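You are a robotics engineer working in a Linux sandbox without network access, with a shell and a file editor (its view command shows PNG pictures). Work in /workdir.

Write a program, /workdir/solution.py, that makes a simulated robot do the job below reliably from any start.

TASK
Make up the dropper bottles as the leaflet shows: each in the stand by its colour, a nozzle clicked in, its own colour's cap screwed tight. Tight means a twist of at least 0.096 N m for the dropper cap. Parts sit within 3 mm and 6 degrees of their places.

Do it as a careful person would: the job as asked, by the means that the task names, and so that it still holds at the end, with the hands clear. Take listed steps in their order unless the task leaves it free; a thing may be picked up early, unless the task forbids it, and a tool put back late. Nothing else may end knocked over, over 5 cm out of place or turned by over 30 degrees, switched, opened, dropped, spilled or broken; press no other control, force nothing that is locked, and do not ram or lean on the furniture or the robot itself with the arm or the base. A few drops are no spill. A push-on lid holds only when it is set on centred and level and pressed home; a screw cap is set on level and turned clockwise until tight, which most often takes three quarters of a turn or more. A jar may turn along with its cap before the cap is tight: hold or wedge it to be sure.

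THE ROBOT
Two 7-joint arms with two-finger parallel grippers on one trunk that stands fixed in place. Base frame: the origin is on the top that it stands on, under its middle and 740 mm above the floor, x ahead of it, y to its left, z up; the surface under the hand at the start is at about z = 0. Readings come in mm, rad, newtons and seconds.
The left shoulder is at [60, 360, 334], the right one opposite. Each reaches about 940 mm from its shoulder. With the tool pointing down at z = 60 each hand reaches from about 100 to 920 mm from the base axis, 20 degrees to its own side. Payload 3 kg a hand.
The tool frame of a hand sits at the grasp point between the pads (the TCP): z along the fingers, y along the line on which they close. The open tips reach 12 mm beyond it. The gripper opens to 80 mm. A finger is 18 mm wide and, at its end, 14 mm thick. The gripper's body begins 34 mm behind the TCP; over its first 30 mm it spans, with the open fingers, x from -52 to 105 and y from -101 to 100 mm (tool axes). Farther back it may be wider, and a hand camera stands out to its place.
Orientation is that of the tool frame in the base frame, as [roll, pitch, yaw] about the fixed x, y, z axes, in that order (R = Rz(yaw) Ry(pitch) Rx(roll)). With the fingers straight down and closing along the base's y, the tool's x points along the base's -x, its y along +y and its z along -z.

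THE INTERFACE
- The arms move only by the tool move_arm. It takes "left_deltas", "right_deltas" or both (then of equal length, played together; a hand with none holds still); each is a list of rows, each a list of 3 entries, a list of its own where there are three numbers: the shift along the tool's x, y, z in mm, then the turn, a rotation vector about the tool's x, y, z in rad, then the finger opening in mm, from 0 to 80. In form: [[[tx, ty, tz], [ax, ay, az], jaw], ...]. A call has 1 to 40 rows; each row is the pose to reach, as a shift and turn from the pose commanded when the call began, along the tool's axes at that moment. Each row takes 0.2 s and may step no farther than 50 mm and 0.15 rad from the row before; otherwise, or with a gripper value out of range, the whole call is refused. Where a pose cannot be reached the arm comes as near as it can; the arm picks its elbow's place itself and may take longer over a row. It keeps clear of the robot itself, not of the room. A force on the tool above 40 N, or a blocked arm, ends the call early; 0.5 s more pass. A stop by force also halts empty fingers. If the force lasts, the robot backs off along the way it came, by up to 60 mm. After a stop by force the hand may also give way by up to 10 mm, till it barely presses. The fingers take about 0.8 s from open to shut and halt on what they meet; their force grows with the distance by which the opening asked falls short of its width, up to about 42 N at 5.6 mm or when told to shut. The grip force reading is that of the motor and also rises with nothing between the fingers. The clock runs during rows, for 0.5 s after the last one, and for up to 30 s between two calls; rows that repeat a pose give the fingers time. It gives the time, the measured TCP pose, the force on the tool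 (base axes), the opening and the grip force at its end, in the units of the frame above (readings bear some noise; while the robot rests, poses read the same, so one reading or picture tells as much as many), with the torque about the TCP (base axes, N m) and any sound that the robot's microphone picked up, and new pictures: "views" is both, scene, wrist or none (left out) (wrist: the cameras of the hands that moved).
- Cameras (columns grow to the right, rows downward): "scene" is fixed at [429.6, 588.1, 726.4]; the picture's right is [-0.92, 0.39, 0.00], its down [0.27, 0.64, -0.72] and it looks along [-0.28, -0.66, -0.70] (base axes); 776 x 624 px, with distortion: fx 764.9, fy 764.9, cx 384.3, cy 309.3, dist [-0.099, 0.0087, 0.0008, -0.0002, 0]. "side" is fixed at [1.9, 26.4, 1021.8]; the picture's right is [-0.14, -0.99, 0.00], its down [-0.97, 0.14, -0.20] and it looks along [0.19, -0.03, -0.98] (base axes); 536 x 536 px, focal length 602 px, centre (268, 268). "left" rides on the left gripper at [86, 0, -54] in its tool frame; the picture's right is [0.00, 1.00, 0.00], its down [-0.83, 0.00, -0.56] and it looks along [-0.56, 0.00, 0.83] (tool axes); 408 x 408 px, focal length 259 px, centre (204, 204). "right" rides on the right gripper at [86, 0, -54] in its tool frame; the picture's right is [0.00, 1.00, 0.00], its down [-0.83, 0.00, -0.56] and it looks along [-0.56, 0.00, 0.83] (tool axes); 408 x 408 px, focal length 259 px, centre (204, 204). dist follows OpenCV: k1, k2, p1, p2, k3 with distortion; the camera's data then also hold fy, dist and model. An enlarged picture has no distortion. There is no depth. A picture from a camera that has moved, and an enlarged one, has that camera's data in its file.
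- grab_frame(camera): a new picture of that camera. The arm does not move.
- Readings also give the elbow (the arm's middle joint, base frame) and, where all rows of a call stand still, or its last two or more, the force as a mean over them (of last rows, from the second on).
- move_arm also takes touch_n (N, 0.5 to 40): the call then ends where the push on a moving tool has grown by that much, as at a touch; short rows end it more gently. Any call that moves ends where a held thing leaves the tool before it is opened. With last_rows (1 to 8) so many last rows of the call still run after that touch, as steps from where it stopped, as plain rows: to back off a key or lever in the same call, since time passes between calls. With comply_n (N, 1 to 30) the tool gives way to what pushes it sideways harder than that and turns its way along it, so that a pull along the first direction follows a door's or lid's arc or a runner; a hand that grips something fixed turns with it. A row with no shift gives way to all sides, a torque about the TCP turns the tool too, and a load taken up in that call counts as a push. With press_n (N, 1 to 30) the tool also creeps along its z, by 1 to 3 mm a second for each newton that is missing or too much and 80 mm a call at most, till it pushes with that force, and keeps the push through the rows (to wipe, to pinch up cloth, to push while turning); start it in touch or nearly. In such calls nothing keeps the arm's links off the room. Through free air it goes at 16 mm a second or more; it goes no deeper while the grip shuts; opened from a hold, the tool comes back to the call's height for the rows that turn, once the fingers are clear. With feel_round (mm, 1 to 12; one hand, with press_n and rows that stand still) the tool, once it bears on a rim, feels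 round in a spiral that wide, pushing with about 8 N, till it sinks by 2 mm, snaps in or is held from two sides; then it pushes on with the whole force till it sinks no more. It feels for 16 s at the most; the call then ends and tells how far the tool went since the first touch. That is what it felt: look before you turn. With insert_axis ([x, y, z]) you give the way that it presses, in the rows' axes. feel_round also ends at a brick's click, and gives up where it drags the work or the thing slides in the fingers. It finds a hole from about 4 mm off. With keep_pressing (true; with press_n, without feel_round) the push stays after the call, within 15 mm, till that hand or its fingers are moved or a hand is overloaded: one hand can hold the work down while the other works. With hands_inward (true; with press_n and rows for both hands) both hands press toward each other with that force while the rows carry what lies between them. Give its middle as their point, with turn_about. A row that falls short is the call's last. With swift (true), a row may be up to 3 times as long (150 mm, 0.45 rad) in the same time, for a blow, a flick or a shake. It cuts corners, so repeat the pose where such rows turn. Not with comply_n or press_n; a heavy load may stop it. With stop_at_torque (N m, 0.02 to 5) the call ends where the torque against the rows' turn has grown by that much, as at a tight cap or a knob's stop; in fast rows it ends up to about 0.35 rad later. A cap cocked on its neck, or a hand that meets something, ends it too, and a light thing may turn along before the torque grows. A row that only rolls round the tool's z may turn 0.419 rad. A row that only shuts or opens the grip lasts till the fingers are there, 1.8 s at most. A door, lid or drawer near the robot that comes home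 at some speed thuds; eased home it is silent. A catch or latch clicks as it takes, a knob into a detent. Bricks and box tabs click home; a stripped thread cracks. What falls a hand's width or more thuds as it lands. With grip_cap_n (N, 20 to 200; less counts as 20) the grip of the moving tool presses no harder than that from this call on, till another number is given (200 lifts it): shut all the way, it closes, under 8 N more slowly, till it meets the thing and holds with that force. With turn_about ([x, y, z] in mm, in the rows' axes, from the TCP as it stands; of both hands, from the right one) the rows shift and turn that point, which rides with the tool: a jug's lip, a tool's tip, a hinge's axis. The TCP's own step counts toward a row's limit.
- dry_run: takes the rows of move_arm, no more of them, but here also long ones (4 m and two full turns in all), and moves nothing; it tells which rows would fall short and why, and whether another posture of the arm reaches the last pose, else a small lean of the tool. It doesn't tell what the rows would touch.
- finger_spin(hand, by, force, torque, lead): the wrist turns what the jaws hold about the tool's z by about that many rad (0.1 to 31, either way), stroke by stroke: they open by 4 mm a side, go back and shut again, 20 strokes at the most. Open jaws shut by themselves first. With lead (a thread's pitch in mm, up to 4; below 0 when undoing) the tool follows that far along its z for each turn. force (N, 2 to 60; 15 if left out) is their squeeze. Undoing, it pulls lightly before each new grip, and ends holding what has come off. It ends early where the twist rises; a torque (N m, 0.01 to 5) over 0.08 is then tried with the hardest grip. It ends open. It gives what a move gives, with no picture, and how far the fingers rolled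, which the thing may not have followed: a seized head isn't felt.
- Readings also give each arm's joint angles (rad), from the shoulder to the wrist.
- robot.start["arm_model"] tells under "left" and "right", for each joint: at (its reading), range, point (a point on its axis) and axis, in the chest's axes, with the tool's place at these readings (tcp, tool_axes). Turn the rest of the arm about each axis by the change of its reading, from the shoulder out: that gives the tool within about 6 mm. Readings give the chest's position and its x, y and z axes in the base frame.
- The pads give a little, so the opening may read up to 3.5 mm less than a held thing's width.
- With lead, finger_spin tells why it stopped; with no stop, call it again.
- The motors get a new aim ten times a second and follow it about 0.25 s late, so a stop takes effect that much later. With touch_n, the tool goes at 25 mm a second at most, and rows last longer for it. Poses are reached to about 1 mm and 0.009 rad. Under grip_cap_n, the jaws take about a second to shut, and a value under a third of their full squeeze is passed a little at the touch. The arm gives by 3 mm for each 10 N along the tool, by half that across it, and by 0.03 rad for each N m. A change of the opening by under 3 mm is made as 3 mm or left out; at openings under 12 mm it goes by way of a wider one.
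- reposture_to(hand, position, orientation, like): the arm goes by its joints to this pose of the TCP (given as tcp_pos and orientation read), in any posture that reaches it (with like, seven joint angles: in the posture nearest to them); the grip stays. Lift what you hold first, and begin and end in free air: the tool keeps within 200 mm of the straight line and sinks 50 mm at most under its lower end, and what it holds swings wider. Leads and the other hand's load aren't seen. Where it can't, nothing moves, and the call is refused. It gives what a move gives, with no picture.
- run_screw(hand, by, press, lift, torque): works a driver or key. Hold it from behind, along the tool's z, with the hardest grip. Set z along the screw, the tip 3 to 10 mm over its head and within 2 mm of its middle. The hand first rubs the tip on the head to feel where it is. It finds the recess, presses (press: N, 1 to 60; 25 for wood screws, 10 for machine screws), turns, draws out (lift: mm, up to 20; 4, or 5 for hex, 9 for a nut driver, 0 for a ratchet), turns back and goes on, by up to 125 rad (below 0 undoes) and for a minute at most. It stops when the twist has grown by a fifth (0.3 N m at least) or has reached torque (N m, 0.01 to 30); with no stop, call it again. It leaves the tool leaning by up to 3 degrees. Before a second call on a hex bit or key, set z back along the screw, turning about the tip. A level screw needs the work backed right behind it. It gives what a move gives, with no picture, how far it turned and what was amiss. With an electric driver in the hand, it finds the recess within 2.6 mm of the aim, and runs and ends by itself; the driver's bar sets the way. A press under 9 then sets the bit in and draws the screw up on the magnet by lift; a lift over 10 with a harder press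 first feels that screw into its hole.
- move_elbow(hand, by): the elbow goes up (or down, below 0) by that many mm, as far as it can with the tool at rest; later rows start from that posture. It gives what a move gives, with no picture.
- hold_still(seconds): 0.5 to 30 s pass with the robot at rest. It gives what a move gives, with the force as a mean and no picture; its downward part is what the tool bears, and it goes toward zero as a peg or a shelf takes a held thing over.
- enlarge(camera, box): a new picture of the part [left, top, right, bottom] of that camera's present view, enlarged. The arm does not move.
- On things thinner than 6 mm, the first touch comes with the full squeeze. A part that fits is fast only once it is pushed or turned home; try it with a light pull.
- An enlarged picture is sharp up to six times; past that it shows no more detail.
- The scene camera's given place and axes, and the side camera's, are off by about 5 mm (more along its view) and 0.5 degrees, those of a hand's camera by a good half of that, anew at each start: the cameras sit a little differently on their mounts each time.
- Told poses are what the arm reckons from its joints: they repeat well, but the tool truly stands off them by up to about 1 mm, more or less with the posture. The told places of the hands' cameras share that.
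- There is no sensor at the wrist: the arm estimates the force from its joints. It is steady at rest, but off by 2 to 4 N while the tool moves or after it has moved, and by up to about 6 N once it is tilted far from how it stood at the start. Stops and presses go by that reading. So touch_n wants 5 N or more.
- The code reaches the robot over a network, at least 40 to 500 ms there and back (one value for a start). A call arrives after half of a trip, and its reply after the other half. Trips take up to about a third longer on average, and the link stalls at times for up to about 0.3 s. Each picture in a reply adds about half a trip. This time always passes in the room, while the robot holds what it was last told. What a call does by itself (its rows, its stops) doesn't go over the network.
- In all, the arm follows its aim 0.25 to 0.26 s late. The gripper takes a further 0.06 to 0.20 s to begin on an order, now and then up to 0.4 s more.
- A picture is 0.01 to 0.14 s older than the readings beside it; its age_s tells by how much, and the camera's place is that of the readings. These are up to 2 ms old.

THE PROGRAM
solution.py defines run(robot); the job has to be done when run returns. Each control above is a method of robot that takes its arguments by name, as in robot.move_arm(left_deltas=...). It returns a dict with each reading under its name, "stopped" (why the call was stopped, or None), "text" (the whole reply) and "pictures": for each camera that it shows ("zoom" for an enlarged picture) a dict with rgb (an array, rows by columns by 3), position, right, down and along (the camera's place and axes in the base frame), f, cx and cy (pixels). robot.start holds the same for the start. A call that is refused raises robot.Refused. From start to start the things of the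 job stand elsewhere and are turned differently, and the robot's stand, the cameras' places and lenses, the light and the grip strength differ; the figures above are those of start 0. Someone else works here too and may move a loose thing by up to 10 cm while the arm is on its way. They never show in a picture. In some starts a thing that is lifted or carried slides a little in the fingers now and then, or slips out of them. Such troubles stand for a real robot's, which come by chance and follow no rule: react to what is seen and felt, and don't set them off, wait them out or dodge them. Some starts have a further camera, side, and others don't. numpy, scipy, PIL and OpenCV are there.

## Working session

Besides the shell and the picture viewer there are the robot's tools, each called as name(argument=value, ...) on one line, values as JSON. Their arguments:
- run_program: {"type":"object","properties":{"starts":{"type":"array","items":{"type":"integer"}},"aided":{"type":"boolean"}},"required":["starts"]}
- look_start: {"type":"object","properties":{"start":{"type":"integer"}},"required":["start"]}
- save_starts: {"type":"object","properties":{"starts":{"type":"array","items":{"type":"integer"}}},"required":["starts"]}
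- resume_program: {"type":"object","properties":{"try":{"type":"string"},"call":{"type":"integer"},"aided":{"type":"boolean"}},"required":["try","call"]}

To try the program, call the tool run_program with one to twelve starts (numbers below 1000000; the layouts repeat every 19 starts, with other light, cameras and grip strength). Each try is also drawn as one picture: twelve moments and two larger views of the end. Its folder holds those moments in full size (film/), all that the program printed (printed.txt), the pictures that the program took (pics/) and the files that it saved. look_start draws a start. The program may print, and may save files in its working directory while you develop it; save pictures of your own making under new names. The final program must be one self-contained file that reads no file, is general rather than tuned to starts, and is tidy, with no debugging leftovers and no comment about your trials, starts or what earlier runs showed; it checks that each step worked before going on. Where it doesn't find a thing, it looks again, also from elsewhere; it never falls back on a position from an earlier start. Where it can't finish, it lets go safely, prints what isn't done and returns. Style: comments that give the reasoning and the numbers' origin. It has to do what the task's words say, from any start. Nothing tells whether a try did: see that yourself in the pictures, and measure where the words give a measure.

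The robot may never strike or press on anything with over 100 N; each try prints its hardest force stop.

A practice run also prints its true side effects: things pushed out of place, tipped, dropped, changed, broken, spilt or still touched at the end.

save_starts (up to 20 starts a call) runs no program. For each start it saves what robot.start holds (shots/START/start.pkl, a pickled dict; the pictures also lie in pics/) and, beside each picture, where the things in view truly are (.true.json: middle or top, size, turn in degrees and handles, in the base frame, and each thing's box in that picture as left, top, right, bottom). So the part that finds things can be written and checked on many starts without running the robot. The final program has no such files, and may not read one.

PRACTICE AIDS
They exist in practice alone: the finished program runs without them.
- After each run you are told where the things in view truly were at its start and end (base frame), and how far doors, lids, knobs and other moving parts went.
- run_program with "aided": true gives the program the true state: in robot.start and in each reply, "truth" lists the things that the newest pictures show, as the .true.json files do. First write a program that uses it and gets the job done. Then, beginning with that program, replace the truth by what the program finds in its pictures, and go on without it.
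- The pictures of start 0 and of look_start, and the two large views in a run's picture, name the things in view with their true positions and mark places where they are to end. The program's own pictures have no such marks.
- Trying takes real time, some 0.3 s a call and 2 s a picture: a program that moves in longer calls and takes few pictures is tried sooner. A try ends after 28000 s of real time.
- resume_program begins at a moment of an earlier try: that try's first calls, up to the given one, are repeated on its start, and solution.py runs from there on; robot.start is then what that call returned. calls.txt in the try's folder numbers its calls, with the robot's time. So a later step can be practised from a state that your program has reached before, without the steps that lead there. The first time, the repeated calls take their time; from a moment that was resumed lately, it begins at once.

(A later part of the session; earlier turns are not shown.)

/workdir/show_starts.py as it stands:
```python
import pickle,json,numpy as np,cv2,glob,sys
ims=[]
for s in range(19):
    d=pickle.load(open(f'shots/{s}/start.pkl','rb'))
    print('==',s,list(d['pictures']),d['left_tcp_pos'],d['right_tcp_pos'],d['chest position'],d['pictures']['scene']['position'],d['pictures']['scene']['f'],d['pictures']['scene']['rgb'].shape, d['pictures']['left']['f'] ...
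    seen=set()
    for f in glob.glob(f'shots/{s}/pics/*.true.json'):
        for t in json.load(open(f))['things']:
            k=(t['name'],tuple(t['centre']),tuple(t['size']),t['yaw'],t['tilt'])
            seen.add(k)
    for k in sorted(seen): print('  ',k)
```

View /workdir/v/scene0.png

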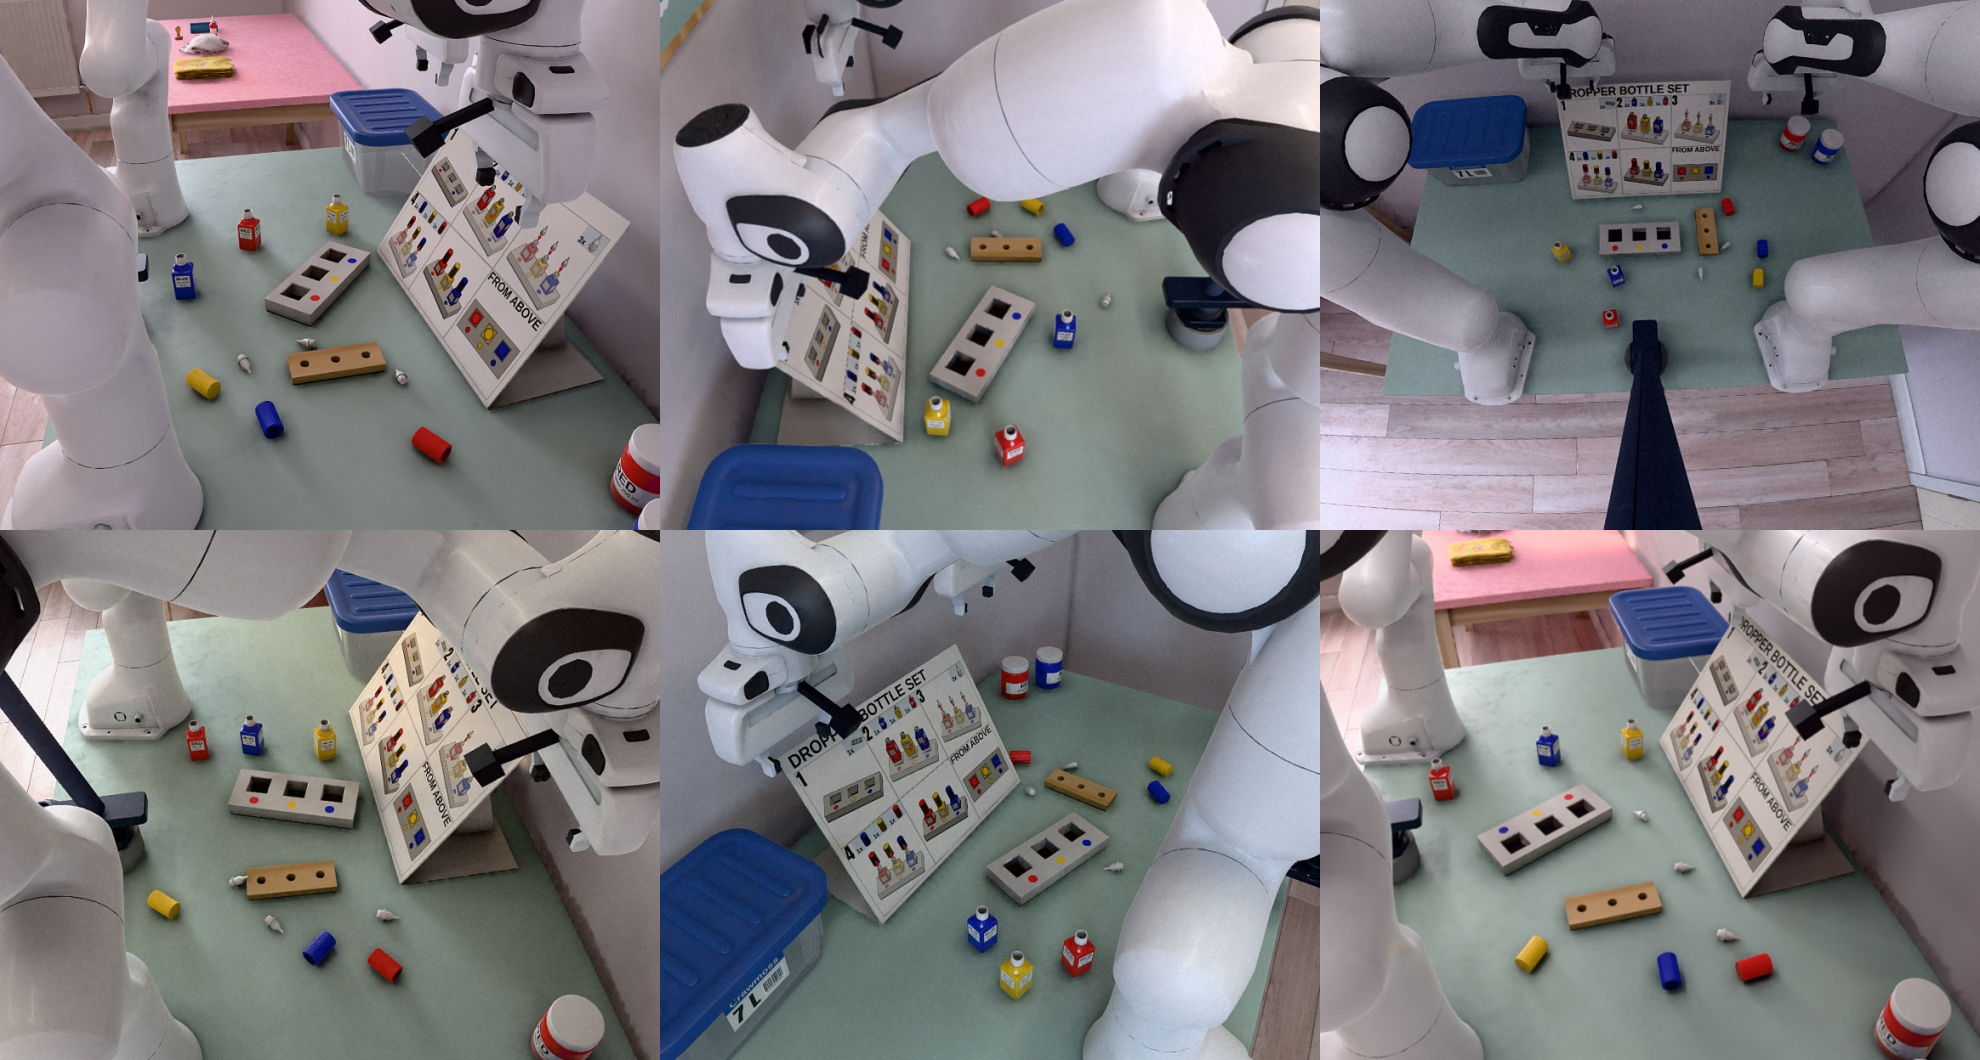

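```bash
cd /workdir; python3 show_starts.py | tail -n +150 | grep -v -e "paint pot" -e "box"
```

```text
== 9 ['scene', 'right', 'left', 'side'] [635.5, 259.1, 291.9] [522.8, -337.7, 279.5] [-0.0, 0.1, 334.0] [271.9 744.8 643.6] 658.2 (624, 776, 3) 258.8 (408, 408, 3) None
   ('bottle stand', (325.0, 23.0, 13.0), (210.0, 86.0, 26.0), -88.0, 0)
   ('dropper cap', (226.0, -269.0, 13.0), (26.0, 26.0, 43.0), 174.0, 90)
   ('dropper cap', (442.0, -261.0, 13.0), (26.0, 26.0, 43.0), 107.0, 90)
   ('dropper cap', (449.0, -333.0, 13.0), (26.0, 26.0, 43.0), 112.0, 90)
   ('dropper leaflet', (589.0, 44.0, 133.0), (420.0, 193.0, 265.0), -89.0, 0)
   ('dropper nozzle', (188.0, -147.0, 6.0), (17.0, 17.0, 33.0), -147.0, 105)
   ('dropper nozzle', (344.0, -138.0, 6.0), (17.0, 17.0, 33.0), 80.0, 103)
   ('dropper nozzle', (423.0, -107.0, 6.0), (17.0, 17.0, 33.0), -78.0, 104)
   ('nozzle holder', (340.0, -180.0, 8.0), (50.0, 135.0, 16.0), -90.0, 0)
   ('paint bottle', (202.0, 101.0, 39.0), (34.0, 34.0, 78.0), 1.0, 0)
   ('paint bottle', (216.0, 211.0, 39.0), (34.0, 34.0, 78.0), 15.0, 0)
   ('paint bottle', (436.0, 146.0, 39.0), (34.0, 34.0, 78.0), -48.0, 0)
== 10 ['scene', 'right', 'left', 'side'] [516.5, 123.2, 311.0] [483.8, -287.0, 274.3] [-0.1, 0.1, 334.0] [ 214.4 -779.2  593.1] 692.3 (624, 776, 3) 258.8 (408, 408, 3) None
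   ('bottle stand', (356.0, 26.0, 13.0), (210.0, 86.0, 26.0), -106.0, 0)
   ('dropper cap', (206.0, -139.0, 13.0), (26.0, 26.0, 43.0), -156.0, 90)
   ('dropper cap', (245.0, -280.0, 13.0), (26.0, 26.0, 43.0), -18.0, 90)
   ('dropper cap', (373.0, -328.0, 13.0), (26.0, 26.0, 43.0), -51.0, 90)
   ('dropper leaflet', (608.0, -112.0, 133.0), (420.0, 193.0, 265.0), -91.0, 0)
   ('dropper nozzle', (124.0, -143.0, 6.0), (17.0, 17.0, 33.0), -149.0, 104)
   ('dropper nozzle', (372.0, -265.0, 6.0), (17.0, 17.0, 33.0), -121.0, 105)
   ('dropper nozzle', (437.0, -164.0, 6.0), (17.0, 17.0, 33.0), 49.0, 105)
   ('nozzle holder', (330.0, -175.0, 8.0), (50.0, 135.0, 16.0), -90.0, 0)
   ('paint bottle', (213.0, 81.0, 39.0), (34.0, 34.0, 78.0), 143.0, 0)
   ('paint bottle', (270.0, 212.0, 39.0), (34.0, 34.0, 78.0), -111.0, 0)
   ('paint bottle', (271.0, 301.0, 39.0), (34.0, 34.0, 78.0), 19.0, 0)
== 11 ['scene', 'right', 'left', 'side'] [587.8, 32.9, 302.4] [504.6, -480.8, 249.8] [-0.1, 0.1, 333.9] [514.7 524.8 667.9] 680.1 (624, 776, 3) 258.8 (408, 408, 3) None
   ('bottle stand', (257.0, -13.0, 13.0), (210.0, 86.0, 26.0), 15.0, 0)
   ('dropper cap', (174.0, -201.0, 13.0), (26.0, 26.0, 43.0), -47.0, 90)
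   ('dropper cap', (398.0, -357.0, 13.0), (26.0, 26.0, 43.0), -22.0, 90)
   ('dropper cap', (528.0, -289.0, 13.0), (26.0, 26.0, 43.0), 120.0, 90)
   ('dropper leaflet', (604.0, -15.0, 133.0), (420.0, 193.0, 265.0), -93.0, 0)
   ('dropper nozzle', (228.0, -269.0, 6.0), (17.0, 17.0, 33.0), 69.0, 105)
   ('dropper nozzle', (392.0, -309.0, 6.0), (17.0, 17.0, 33.0), -124.0, 105)
   ('dropper nozzle', (421.0, -79.0, 6.0), (17.0, 17.0, 33.0), 81.0, 105)
   ('nozzle holder', (330.0, -225.0, 8.0), (50.0, 135.0, 16.0), -90.0, 0)
   ('paint bottle', (185.0, 174.0, 39.0), (34.0, 34.0, 78.0), 67.0, 0)
   ('paint bottle', (255.0, 145.0, 39.0), (34.0, 34.0, 78.0), -48.0, 0)
   ('paint bottle', (416.0, 88.0, 39.0), (34.0, 34.0, 78.0), 156.0, 0)
== 12 ['scene', 'right', 'left', 'side'] [525.5, 425.0, 345.7] [524.9, -18.0, 293.2] [-0.1, 0.2, 334.0] [ 349.  -654.9  682.2] 732.6 (624, 776, 3) 258.8 (408, 408, 3) None
   ('bottle stand', (257.0, 141.0, 13.0), (210.0, 86.0, 26.0), -175.0, 0)
   ('dropper cap', (201.0, -87.0, 13.0), (26.0, 26.0, 43.0), -15.0, 90)
   ('dropper cap', (320.0, -99.0, 13.0), (26.0, 26.0, 43.0), -96.0, 90)
   ('dropper cap', (415.0, -178.0, 13.0), (26.0, 26.0, 43.0), 22.0, 90)
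   ('dropper leaflet', (610.0, 79.0, 133.0), (420.0, 193.0, 265.0), -90.0, 0)
   ('dropper nozzle', (106.0, 35.0, 6.0), (17.0, 17.0, 33.0), -163.0, 105)
   ('dropper nozzle', (302.0, 30.0, 26.0), (17.0, 17.0, 33.0), -88.0, 0)
   ('dropper nozzle', (469.0, -21.0, 6.0), (17.0, 17.0, 33.0), -3.0, 105)
   ('nozzle holder', (302.0, 30.0, 8.0), (50.0, 135.0, 16.0), -88.0, 0)
   ('paint bottle', (267.0, 267.0, 39.0), (34.0, 34.0, 78.0), -159.0, 0)
   ('paint bottle', (359.0, 272.0, 39.0), (34.0, 34.0, 78.0), 120.0, 0)
   ('paint bottle', (411.0, 148.0, 39.0), (34.0, 34.0, 78.0), -79.0, 0)
== 13 ['scene', 'right', 'left', 'side'] [500.2, 202.8, 336.6] [627.0, -291.1, 324.1] [-0.0, 0.0, 333.9] [221.8 688.4 687.8] 759.8 (624, 776, 3) 258.8 (408, 408, 3) None
   ('bottle stand', (347.0, 10.0, 13.0), (210.0, 86.0, 26.0), 175.0, 0)
   ('dropper cap', (130.0, -102.0, 13.0), (26.0, 26.0, 43.0), 87.0, 90)
   ('dropper cap', (304.0, -230.0, 22.0), (26.0, 26.0, 43.0), -92.0, 0)
   ('dropper cap', (378.0, -291.0, 13.0), (26.0, 26.0, 43.0), 127.0, 90)
   ('dropper leaflet', (590.0, -45.0, 133.0), (420.0, 193.0, 265.0), -84.0, 0)
   ('dropper nozzle', (220.0, -94.0, 6.0), (17.0, 17.0, 33.0), -177.0, 105)
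   ('dropper nozzle', (329.0, -106.0, 6.0), (17.0, 17.0, 33.0), 152.0, 105)
   ('dropper nozzle', (429.0, -138.0, 6.0), (17.0, 17.0, 33.0), 37.0, 105)
   ('nozzle holder', (330.0, -175.0, 8.0), (50.0, 135.0, 16.0), -90.0, 0)
   ('paint bottle', (105.0, 166.0, 39.0), (34.0, 34.0, 78.0), -155.0, 0)
   ('paint bottle', (306.0, 234.0, 39.0), (34.0, 34.0, 78.0), 9.0, 0)
   ('paint bottle', (415.0, 122.0, 39.0), (34.0, 34.0, 78.0), 102.0, 0)
== 14 ['scene', 'right', 'left', 'side'] [558.1, 46.5, 348.5] [431.7, -356.2, 327.6] [0.2, -0.0, 334.1] [365.3 926.5 755.5] 764.9 (624, 776, 3) 258.8 (408, 408, 3) None
   ('bottle stand', (261.0, -43.0, 13.0), (210.0, 86.0, 26.0), -38.0, 0)
   ('dropper cap', (246.0, -323.0, 13.0), (26.0, 26.0, 43.0), 138.0, 90)
   ('dropper cap', (346.0, -383.0, 13.0), (26.0, 26.0, 43.0), -106.0, 90)
   ('dropper cap', (412.0, -222.0, 13.0), (26.0, 26.0, 43.0), 138.0, 90)
   ('dropper leaflet', (563.0, -108.0, 133.0), (420.0, 193.0, 265.0), -87.0, 0)
   ('dropper nozzle', (153.0, -246.0, 6.0), (17.0, 17.0, 33.0), -154.0, 104)
   ('dropper nozzle', (368.0, -183.0, 6.0), (17.0, 17.0, 33.0), 44.0, 103)
   ('dropper nozzle', (405.0, -276.0, 6.0), (17.0, 17.0, 33.0), -156.0, 105)
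   ('nozzle holder', (292.0, -216.0, 8.0), (50.0, 135.0, 16.0), -93.0, 0)
   ('paint bottle', (84.0, 151.0, 39.0), (34.0, 34.0, 78.0), 86.0, 0)
   ('paint bottle', (207.0, 181.0, 39.0), (34.0, 34.0, 78.0), 83.0, 0)
   ('paint bottle', (488.0, 154.0, 39.0), (34.0, 34.0, 78.0), -69.0, 0)
== 15 ['scene', 'right', 'left', 'side'] [415.7, 528.0, 313.6] [514.1, 80.6, 254.4] [0.0, 0.1, 333.9] [ 262.7 -553.8  622.1] 702.8 (624, 776, 3) 258.8 (408, 408, 3) None
   ('bottle stand', (262.0, 211.0, 13.0), (210.0, 86.0, 26.0), -170.0, 0)
   ('dropper cap', (109.0, -21.0, 13.0), (26.0, 26.0, 43.0), -93.0, 90)
   ('dropper cap', (179.0, -107.0, 13.0), (26.0, 26.0, 43.0), 11.0, 90)
   ('dropper cap', (427.0, -88.0, 13.0), (26.0, 26.0, 43.0), 0.0, 90)
   ('dropper leaflet', (601.0, 198.0, 133.0), (420.0, 193.0, 265.0), -93.0, 0)
   ('dropper nozzle', (96.0, 128.0, 6.0), (17.0, 17.0, 33.0), -148.0, 105)
   ('dropper nozzle', (384.0, 88.0, 6.0), (17.0, 17.0, 33.0), -17.0, 104)
   ('dropper nozzle', (459.0, 30.0, 6.0), (17.0, 17.0, 33.0), 42.0, 104)
   ('nozzle holder', (330.0, 25.0, 8.0), (50.0, 135.0, 16.0), -90.0, 0)
   ('paint bottle', (177.0, 427.0, 39.0), (34.0, 34.0, 78.0), -105.0, 0)
   ('paint bottle', (280.0, 377.0, 39.0), (34.0, 34.0, 78.0), 100.0, 0)
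   ('paint bottle', (386.0, 336.0, 39.0), (34.0, 34.0, 78.0), -57.0, 0)
== 16 ['scene', 'right', 'left', 'side'] [602.9, 331.8, 278.8] [611.3, -157.3, 260.7] [0.2, 0.1, 334.1] [ 356.3 -636.   690.4] 642.8 (624, 776, 3) 258.8 (408, 408, 3) None
   ('bottle stand', (231.0, 80.0, 13.0), (210.0, 86.0, 26.0), -84.0, 0)
   ('dropper cap', (150.0, -153.0, 13.0), (26.0, 26.0, 43.0), 140.0, 90)
   ('dropper cap', (291.0, -194.0, 13.0), (26.0, 26.0, 43.0), -111.0, 90)
   ('dropper cap', (397.0, -151.0, 13.0), (26.0, 26.0, 43.0), 138.0, 90)
   ('dropper leaflet', (545.0, 122.0, 133.0), (420.0, 193.0, 265.0), -86.0, 0)
   ('dropper nozzle', (126.0, 5.0, 6.0), (17.0, 17.0, 33.0), 64.0, 104)
   ('dropper nozzle', (304.0, -110.0, 6.0), (17.0, 17.0, 33.0), -54.0, 105)
   ('dropper nozzle', (321.0, -42.0, 6.0), (17.0, 17.0, 33.0), 121.0, 106)
   ('nozzle holder', (280.0, -75.0, 8.0), (50.0, 135.0, 16.0), -90.0, 0)
   ('paint bottle', (159.0, 450.0, 39.0), (34.0, 34.0, 78.0), 105.0, 0)
   ('paint bottle', (233.0, 331.0, 39.0), (34.0, 34.0, 78.0), 31.0, 0)
   ('paint bottle', (326.0, 251.0, 39.0), (34.0, 34.0, 78.0), 10.0, 0)
== 17 ['scene', 'right', 'left', 'side'] [501.1, 238.9, 311.1] [535.1, -176.4, 350.4] [-0.1, -0.0, 333.8] [ 342.7 -643.5  699.8] 653.5 (624, 776, 3) 258.8 (408, 408, 3) None
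   ('bottle stand', (246.0, 81.0, 13.0), (210.0, 86.0, 26.0), -164.0, 0)
   ('dropper cap', (121.0, -225.0, 13.0), (26.0, 26.0, 43.0), 120.0, 90)
   ('dropper cap', (258.0, -282.0, 13.0), (26.0, 26.0, 43.0), 94.0, 90)
   ('dropper cap', (431.0, -228.0, 13.0), (26.0, 26.0, 43.0), -121.0, 90)
   ('dropper leaflet', (584.0, -38.0, 133.0), (420.0, 193.0, 265.0), -86.0, 0)
   ('dropper nozzle', (168.0, -54.0, 6.0), (17.0, 17.0, 33.0), 120.0, 105)
   ('dropper nozzle', (309.0, -82.0, 6.0), (17.0, 17.0, 33.0), -178.0, 105)
   ('dropper nozzle', (392.0, -42.0, 6.0), (17.0, 17.0, 33.0), 128.0, 104)
   ('nozzle holder', (330.0, -175.0, 8.0), (50.0, 135.0, 16.0), -90.0, 0)
   ('paint bottle', (268.0, 286.0, 39.0), (34.0, 34.0, 78.0), -162.0, 0)
   ('paint bottle', (274.0, 226.0, 39.0), (34.0, 34.0, 78.0), -61.0, 0)
   ('paint bottle', (405.0, 178.0, 39.0), (34.0, 34.0, 78.0), -88.0, 0)
== 18 ['scene', 'right', 'left', 'side'] [679.5, 124.6, 308.0] [503.7, -356.1, 253.8] [-0.1, 0.1, 334.0] [604.4 439.6 822.9] 764.9 (624, 776, 3) 258.8 (408, 408, 3) None
   ('bottle stand', (265.0, -68.0, 13.0), (210.0, 86.0, 26.0), -6.0, 0)
   ('dropper cap', (180.0, -171.0, 13.0), (26.0, 26.0, 43.0), -164.0, 90)
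   ('dropper cap', (353.0, -327.0, 13.0), (26.0, 26.0, 43.0), -44.0, 90)
   ('dropper cap', (430.0, -331.0, 13.0), (26.0, 26.0, 43.0), -121.0, 90)
   ('dropper leaflet', (606.0, -122.0, 133.0), (420.0, 193.0, 265.0), -87.0, 0)
   ('dropper nozzle', (263.0, -170.0, 6.0), (17.0, 17.0, 33.0), -78.0, 105)
   ('dropper nozzle', (342.0, -179.0, 6.0), (17.0, 17.0, 33.0), 1.0, 105)
   ('dropper nozzle', (404.0, -33.0, 6.0), (17.0, 17.0, 33.0), 146.0, 104)
   ('nozzle holder', (330.0, -225.0, 8.0), (50.0, 135.0, 16.0), -90.0, 0)
   ('paint bottle', (247.0, 227.0, 39.0), (34.0, 34.0, 78.0), 86.0, 0)
   ('paint bottle', (301.0, 47.0, 39.0), (34.0, 34.0, 78.0), 131.0, 0)
   ('paint bottle', (364.0, 83.0, 39.0), (34.0, 34.0, 78.0), 97.0, 0)
```

View /workdir/v/scene1.png

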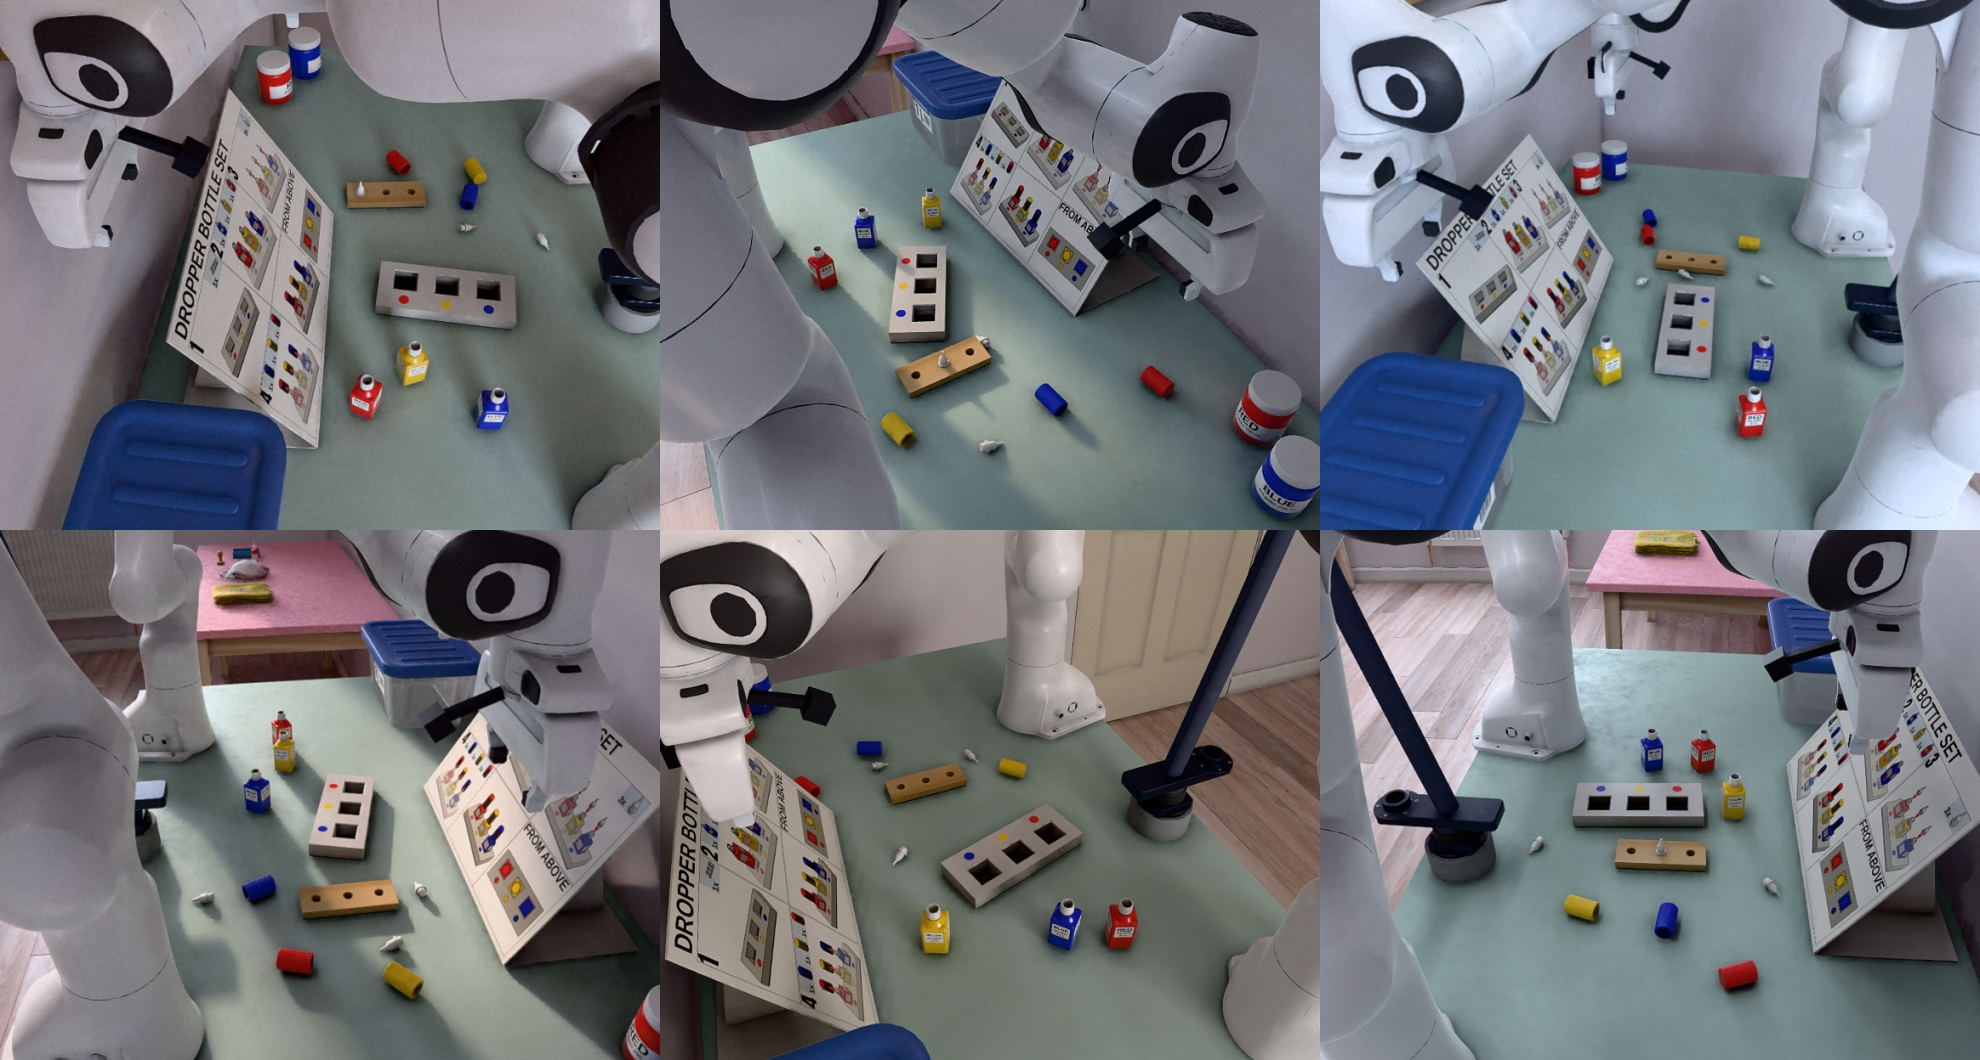

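View /workdir/v/scene2.png

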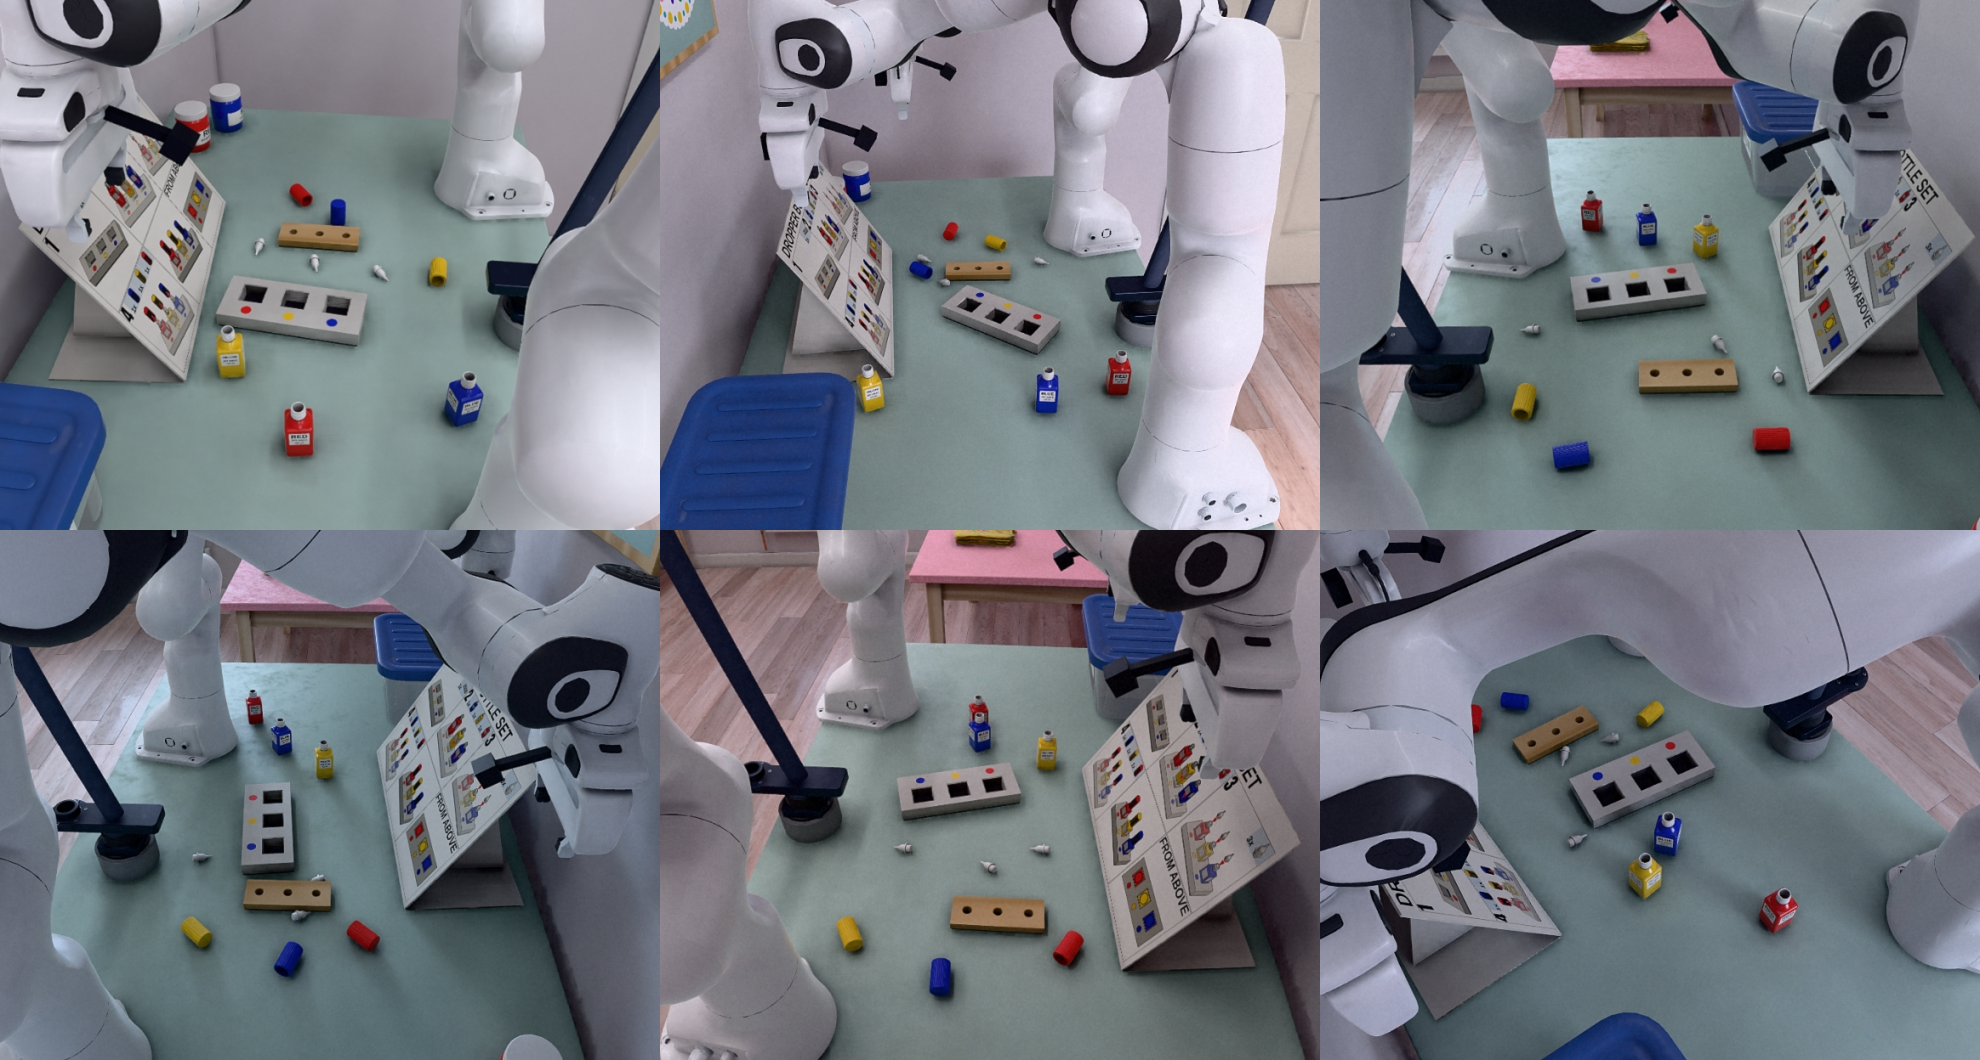

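```bash
cd /workdir; cat > solution.py <<'E'
import numpy as np, cv2, pickle
from scipy.spatial.transform import Rotation as Rot
def pose(r,h): return np.array(r[h+'_tcp_pos'],float), Rot.from_euler('xyz',r[h+'_orientation']).as_matrix()
class A:
    def __init__(s,robot): s.r=robot; s.last=robot.start
    def go(s,h,p,R,jaw=80,**kw):
        p0,R0=pose(s.last,h)
        d=R0.T@(np.array(p)-p0); w=Rot.from_matrix(R0.T@R).as_rotvec()
        n=int(max(1,np.ceil(np.linalg.norm(d)/40),np.ceil(np.linalg.norm(w)/0.13)))
        rows=[[list(d*k/n),list(w*k/n),jaw] for k in range(1,n+1)]
        s.last=s.r.move_arm(**{h+'_deltas':rows},**kw)
        print(s.last['text']); return s.last
def down(yaw,tilt=0):
    return Rot.from_euler('z',yaw).as_matrix()@Rot.from_euler('y',tilt).as_matrix()@np.diag([-1.,1,-1])
def proj(c,p):
    d=np.array(p)-c['position']; z=d@c['along']
    return c['cx']+c['f']*(d@c['right'])/z, c['cy']+c['f']*(d@c['down'])/z
def run(robot):
    a=A(robot)
    print([m for m in dir(robot) if not m.startswith('_')])
    a.go('left',[350,400,330],down(0))
    r=robot.enlarge(camera='side',box=[70,0,360,180]); print(r['text']); print({k:v for k,v in r['pictures']['zoom'].items() if k!='rgb'}, r['pictures']['zoom']['rgb'].shape)
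    r=a.go('right',[330,-250,200],down(0),views='wrist')
    r=a.go('right',[300,-250,110],down(0),views='both')
    c=r['pictures']['right']
    for p in [(367,-227,6),(357,-293,13),(253,-273,13),(230,-175,10)]:
        u,v=proj(c,p); 
        try:
            r=robot.enlarge(camera='right',box=[int(u-34),int(v-34),int(u+34),int(v+34)]); print({k:v for k,v in r['pictures']['zoom'].items() if k!='rgb'}, r['pictures']['zoom']['rgb'].shape)
        except Exception as e: print(e)
    r=a.go('left',[280,210,200],down(0),views='wrist')
    c=r['pictures']['left']
    for p in [(321,211,45),(238,222,45)]:
        u,v=proj(c,p); 
        r=robot.enlarge(camera='left',box=[int(u-50),int(v-50),int(u+50),int(v+50)])
    r=a.go('left',[330,30,250],down(0,-0.5),views='both')
    r=robot.enlarge(camera='left',box=[0,0,408,300])
    r=robot.dry_run(right_deltas=[[[0,0,0],[0,0,3.0],80]]); print(r['text']); print(r.keys())
    r=robot.dry_run(right_deltas=[[[0,0,0],[0,0,1.0],80],[[0,0,0],[0,1.2,0],80],[[0,0,0],[0,-1.5,0],80]]); print(r)
E
```

```text
(no output)
```

run_program(starts=[0])

```text
start 0: the program ran to its end; ended at 13 s after 15 calls; force stops 0; side effects: none; picture: runs/002_start0/film.png
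truly, at the start (base frame, mm): bottle stand middle [172.0, 28.0, 13.0], turned 131.0 degrees; paint bottle middle [129.0, 237.0, 39.0], turned 61.0 degrees; paint bottle middle [321.0, 211.0, 39.0], turned 42.0 degrees; paint bottle middle [238.0, 222.0, 39.0], turned -115.0 degrees; dropper nozzle middle [138.0, -169.0, 6.0], turned 164.0 degrees; dropper cap middle [357.0, -293.0, 13.0], turned -48.0 degrees; dropper nozzle middle [327.0, -87.0, 6.0], turned 26.0 degrees; dropper cap middle [257.0, -365.0, 13.0], turned 110.0 degrees; dropper nozzle middle [367.0, -227.0, 6.0], turned -22.0 degrees; dropper cap middle [253.0, -273.0, 13.0], turned 103.0 degrees; dropper leaflet middle [503.0, 30.0, 133.0], turned -89.0 degrees; paint pot middle [530.0, -470.0, 44.0], turned -93.0 degrees; paint pot middle [480.0, -560.0, 44.0], turned -66.0 degrees; box lid middle [495.0, 460.0, 147.0], turned -90.0 degrees; storage box middle [495.0, 460.0, 76.0], turned -90.0 degrees
truly, at the end (base frame, mm): bottle stand middle [172.0, 28.0, 13.0], turned 131.0 degrees; paint bottle middle [129.0, 237.0, 39.0], turned 61.0 degrees; paint bottle middle [321.0, 211.0, 39.0], turned 42.0 degrees; paint bottle middle [238.0, 222.0, 39.0], turned -115.0 degrees; dropper nozzle middle [138.0, -169.0, 6.0], turned 164.0 degrees; dropper cap middle [357.0, -293.0, 13.0], turned -48.0 degrees; dropper nozzle middle [327.0, -87.0, 6.0], turned 26.0 degrees; dropper cap middle [257.0, -365.0, 13.0], turned 110.0 degrees; dropper nozzle middle [367.0, -227.0, 6.0], turned -22.0 degrees; dropper cap middle [253.0, -273.0, 13.0], turned 103.0 degrees; nozzle holder middle [213.0, -195.0, 8.0], turned -86.0 degrees; dropper leaflet middle [503.0, 30.0, 133.0], turned -89.0 degrees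; paint pot middle [530.0, -470.0, 44.0], turned -93.0 degrees; paint pot middle [480.0, -560.0, 44.0], turned -66.0 degrees
y([ 8.272e-01, -8.000e-04,  5.619e-01]), 'along': array([ 5.619e-01,  4.000e-04, -8.272e-01]), 'f': 1552.7, 'cx': -642.0, 'cy': 1050.0, 'age_s': 0.019} (408, 408, 3)
t: 9.5
left_tcp_pos: [279.4, 209.9, 199.9]
left_orientation: [3.138, 0.0, -3.14]
left_contact_force: [0.3, 0.1, -0.7]
left_moment: [-0.18, 0.06, -0.12]
left_grip_width: 80.0
left_grasp_force: 0.1
left_joint angles: [1.319, -1.007, -0.937, 3.032, -0.887, 1.079, 1.222]
left_elbow: [64.1, 609.9, 544.0]
right_tcp_pos: [300.0, -249.1, 110.5]
right_orientation: [-3.142, 0.0, 3.142]
right_contact_force: [-0.8, 2.0, 1.0]
right_moment: [-0.19, 0.02, 0.12]
right_grip_width: 80.0
right_grasp_force: 0.1
right_joint angles: [-0.525, -0.763, 1.398, 3.033, 1.29, 0.787, -0.375]
right_elbow: [-79.0, -184.9, 572.0]
left joints allow a turn about the tool's z of: [1.92, -0.873]
chest position: [0.0, 0.1, 333.9]
chest axes: [[1.0, -0.0001, 0.0], [0.0001, 1.0, 0.0], [0.0, 0.0, 1.0]]
t: 12.3
left_tcp_pos: [330.6, 30.7, 250.6]
left_orientation: [-3.138, 0.497, -3.138]
left_contact_force: [-1.1, -0.3, -1.0]
left_moment: [-0.05, -0.1, -0.13]
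left_grip_width: 80.0
left_grasp_force: 0.0
left_joint angles: [1.674, -0.421, -0.709, 2.69, -1.073, 0.787, 1.772]
left_elbow: [121.1, 426.0, 648.0]
right_tcp_pos: [300.0, -249.3, 110.5]
right_orientation: [-3.142, 0.0, 3.142]
right_contact_force: [-1.3, 1.4, 1.1]
right_moment: [-0.16, -0.05, 0.13]
right_grip_width: 80.0
right_grasp_force: 0.1
right_joint angles: [-0.525, -0.763, 1.396, 3.033, 1.288, 0.787, -0.375]
right_elbow: [-79.0, -184.9, 572.0]
left joints allow a turn about the tool's z of: [5.585, -0.349]
chest position: [0.0, 0.1, 333.9]
chest axes: [[1.0, 0.0, 0.0], [0.0, 1.0, 0.0], [0.0, 0.0, 1.0]]
right hand would fall short: row 1 (row 1: joint 4, 7 at its end (1 is at the shoulder); short by 0.0 mm and 0.471 rad; another posture of the arm reaches the last pose)
dict_keys(['stopped', 'text', 'right hand would fall short', 'pictures'])
{'stopped': None, 'text': 'right hand would fall short: row 3 (row 3: joint 4 at its end (1 is at the shoulder); short by 1.0 mm and 1.449 rad; no clear posture reaches the last pose from here; it does with the tool turned by [-0.017, 0.0, -0.262] rad about the base axes)', 'right hand would fall short': 'row 3 (row 3: joint 4 at its end (1 is at the shoulder); short by 1.0 mm and 1.449 rad; no clear posture reaches the last pose from here; it does with the tool turned by [-0.017, 0.0, -0.262] rad about the base axes)', 'pictures': {}}
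```

```bash
cd /workdir; ls -R runs/002_start0; cat runs/002_start0/calls.txt; head -c 3500 runs/002_start0/printed.txt
```

```text
runs/002_start0:
calls.txt
film
film.png
pics
printed.txt
solution.py

runs/002_start0/film:
00_0s.png
01_0s.png
02_6s.png
03_6s.png
04_6s.png
05_6s.png
06_12s.png
07_12s.png
08_12s.png
09_12s.png
10_13s.png
11_13s.png

runs/002_start0/pics:
000_left.json
000_left.png
000_right.json
000_right.png
000_scene.json
000_scene.png
000_side.json
000_side.png
002_zoom.json
002_zoom.png
003_right.json
003_right.png
004_right.json
004_right.png
004_scene.json
004_scene.png
005_zoom.json
005_zoom.png
006_zoom.json
006_zoom.png
007_zoom.json
007_zoom.png
008_zoom.json
008_zoom.png
009_left.json
009_left.png
010_zoom.json
010_zoom.png
011_zoom.json
011_zoom.png
012_left.json
012_left.png
012_scene.json
012_scene.png
013_zoom.json
013_zoom.png
1 2.4 s move_arm
2 2.5 s enlarge
3 4.6 s move_arm
4 6.2 s move_arm
5 6.5 s enlarge
6 6.6 s enlarge
7 6.8 s enlarge
8 7.0 s enlarge
9 9.5 s move_arm
10 9.7 s enlarge
11 9.9 s enlarge
12 12.3 s move_arm
13 12.6 s enlarge
14 12.8 s dry_run
15 12.9 s dry_run
['Refused', 'start']
t: 2.4
left_tcp_pos: [349.5, 399.9, 329.4]
left_orientation: [-3.136, 0.003, -3.142]
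left_contact_force: [0.1, -0.7, -0.2]
left_moment: [0.19, -0.03, -0.1]
left_grip_width: 80.0
left_grasp_force: 0.1
left_joint angles: [0.091, -0.867, -0.211, 2.805, -0.168, 1.196, 0.016]
left_elbow: [-127.1, 394.2, 600.1]
right_tcp_pos: [523.2, -346.0, 306.9]
right_orientation: [-3.142, 0.0, -3.142]
right_contact_force: [-0.2, 0.2, 0.2]
right_moment: [-0.08, -0.03, 0.0]
right_grip_width: 80.0
right_grasp_force: 0.0
right_joint angles: [0.017, -0.222, 0.012, 2.386, 0.003, 0.977, 0.028]
right_elbow: [71.0, -358.8, 660.0]
left joints allow a turn about the tool's z of: [4.538, -3.142]
chest position: [0.0, 0.1, 333.9]
chest axes: [[1.0, 0.0001, 0.0], [-0.0001, 1.0, 0.0], [0.0, 0.0, 1.0]]
1.85 times; it has an f, cx and cy of its own
{'position': array([   1.9,   26.4, 1021.8]), 'right': array([-0.143 , -0.9897,  0.    ]), 'down': array([-0.9705,  0.1403, -0.196 ]), 'along': array([ 0.1939, -0.028 , -0.9806]), 'f': 1112.3, 'cx': 366.0, 'cy': 495.3, 'age_s': 0.04} (536, 536, 3)
t: 4.6
left_tcp_pos: [349.5, 400.0, 329.5]
left_orientation: [-3.141, 0.0, 3.141]
left_contact_force: [-0.1, -0.6, -0.6]
left_moment: [0.12, 0.02, -0.13]
left_grip_width: 80.0
left_grasp_force: 0.1
left_joint angles: [0.091, -0.866, -0.208, 2.801, -0.169, 1.199, 0.017]
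left_elbow: [-126.0, 394.2, 599.9]
right_tcp_pos: [329.5, -251.2, 199.8]
right_orientation: [-3.14, 0.003, 3.141]
right_contact_force: [0.5, 0.0, 0.7]
right_moment: [0.13, 0.1, -0.03]
right_grip_width: 80.0
right_grasp_force: 0.1
right_joint angles: [0.232, -0.618, 0.201, 3.026, 0.171, 0.728, 0.269]
right_elbow: [-58.1, -371.1, 638.1]
right joints allow a turn about the tool's z of: [2.443, -4.712]
chest position: [0.0, 0.1, 333.9]
chest axes: [[1.0, 0.0, 0.0], [0.0, 1.0, 0.0], [0.0, 0.0, 1.0]]
t: 6.2
left_tcp_pos: [349.5, 400.0, 329.5]
left_orientation: [-3.141, 0.0, 3.141]
left_contact_force: [0.4, -0.3, -1.0]
left_moment: [0.06, 0.0, -0.13]
left_grip_width: 80.0
left_grasp_force: 0.0
left_joint angles: [0.091, -0.866, -0.208, 2.803, -0.169, 1.199, 0.017]
left_elbow: [-126.0, 394.2, 599.9]
right_tcp_pos: [300.0, -249.2, 110.1]
right_orientation: [-3.142, 0.0, 3.142]
right_contact_force: [-0.1, 1.3, 1.3]
right_moment: [0.01, -0.02, 0.03]
right_grip_width: 80.0
right_grasp_force: 0.0
right_joint angles: [-0.529, -0.763, 1.401, 3.032, 1.292, 0.787, -0.375]
right_elbow: [-79.0, -184.9, 572.0]
right joints allow a turn about the tool's z of: [2.443, -3.142]
chest position: [0.0, 0.1, 333.9]
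chest axes: [[1.0, 0.0, 0.0], [0.0, 1.0, 0.0], [0.0, 0.0, 1.0]]
{'position': array([ 214.6, -249.6,  164.6]), 'right': array([8.e-04, 1.e+00, 7.e-04]), 'down': array([ 0.8269, -0.0009,  0.5623]), 'along': array([ 5.623e-01,  1.000e-04, -8.269e-01]), 'f': 1552.7, 'cx': 42.0, 'cy': -60.0, 'age_s': 0.037} (408, 408, 3)
{'position': array([ 214.5, -249.5,  164.6]), 'right': array([6.e-04, 1.e+00, 8.e-04]), 'down': array([ 0.8271, -0.0009,  0.562 ]), 'along': array([ 5.620e-01,  3.000e-04, -8.271e-01]), 'f': 1552.7, 'cx': 534.0, 'cy': -42.0, 'age_s': 0.026} (408, 408, 3)
{'position': array([ 214.6, -249.4,  164.6]), 'right': array([5.e-04, 1.e+00, 9.e-04]), 'down': array([ 8.271e-01, -8.000e-04,  5.620e-01]), 'along': array([ 5.620e-01,  4.000e-04, -8.271e-01]), 'f': 1552.7, 'cx': 456.0, 'cy': 768.0, 'age_s': 0.049} (408, 408, 3)
{'position': array([ 214.6, -249.4,  164.7]), 'right': array([4.e-04, 1.e+00, 9.e-04]), 'dow
```

```bash
cd /workdir; cat > mont.py <<'E'
import cv2,sys,numpy as np,os
# usage: mont.py out cols size files...
out,cols,size=sys.argv[1],int(sys.argv[2]),int(sys.argv[3]); fs=sys.argv[4:]
ims=[]
for f in fs:
    im=cv2.imread(f)
    if im is None: continue
    s=size/max(im.shape[:2]); im=cv2.resize(im,None,fx=s,fy=s,interpolation=cv2.INTER_AREA if s<1 else cv2.INTER_CUBIC)
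    c=np.zeros((size,size,3),np.uint8); c[:im.shape[0],:im.shape[1]]=im[:size,:size]
    t=os.path.basename(f)[:-4]
    cv2.putText(c,t,(3,14),0,0.45,(0,0,0),3); cv2.putText(c,t,(3,14),0,0.45,(255,255,255),1)
    ims.append(c)
while len(ims)%cols: ims.append(np.zeros_like(ims[0]))
cv2.imwrite(out,np.vstack([np.hstack(ims[i:i+cols]) for i in range(0,len(ims),cols)]))
E
P=runs/002_start0/pics; python3 mont.py v/a.png 4 408 $P/003_right.png $P/004_right.png $P/00[5678]_zoom.png $P/009_left.png $P/01[01]_zoom.png $P/012_left.png $P/013_zoom.png $P/012_scene.png; python3 mont.py v/b.png 1 1000 $P/002_zoom.png
```

```text
(no output)
```

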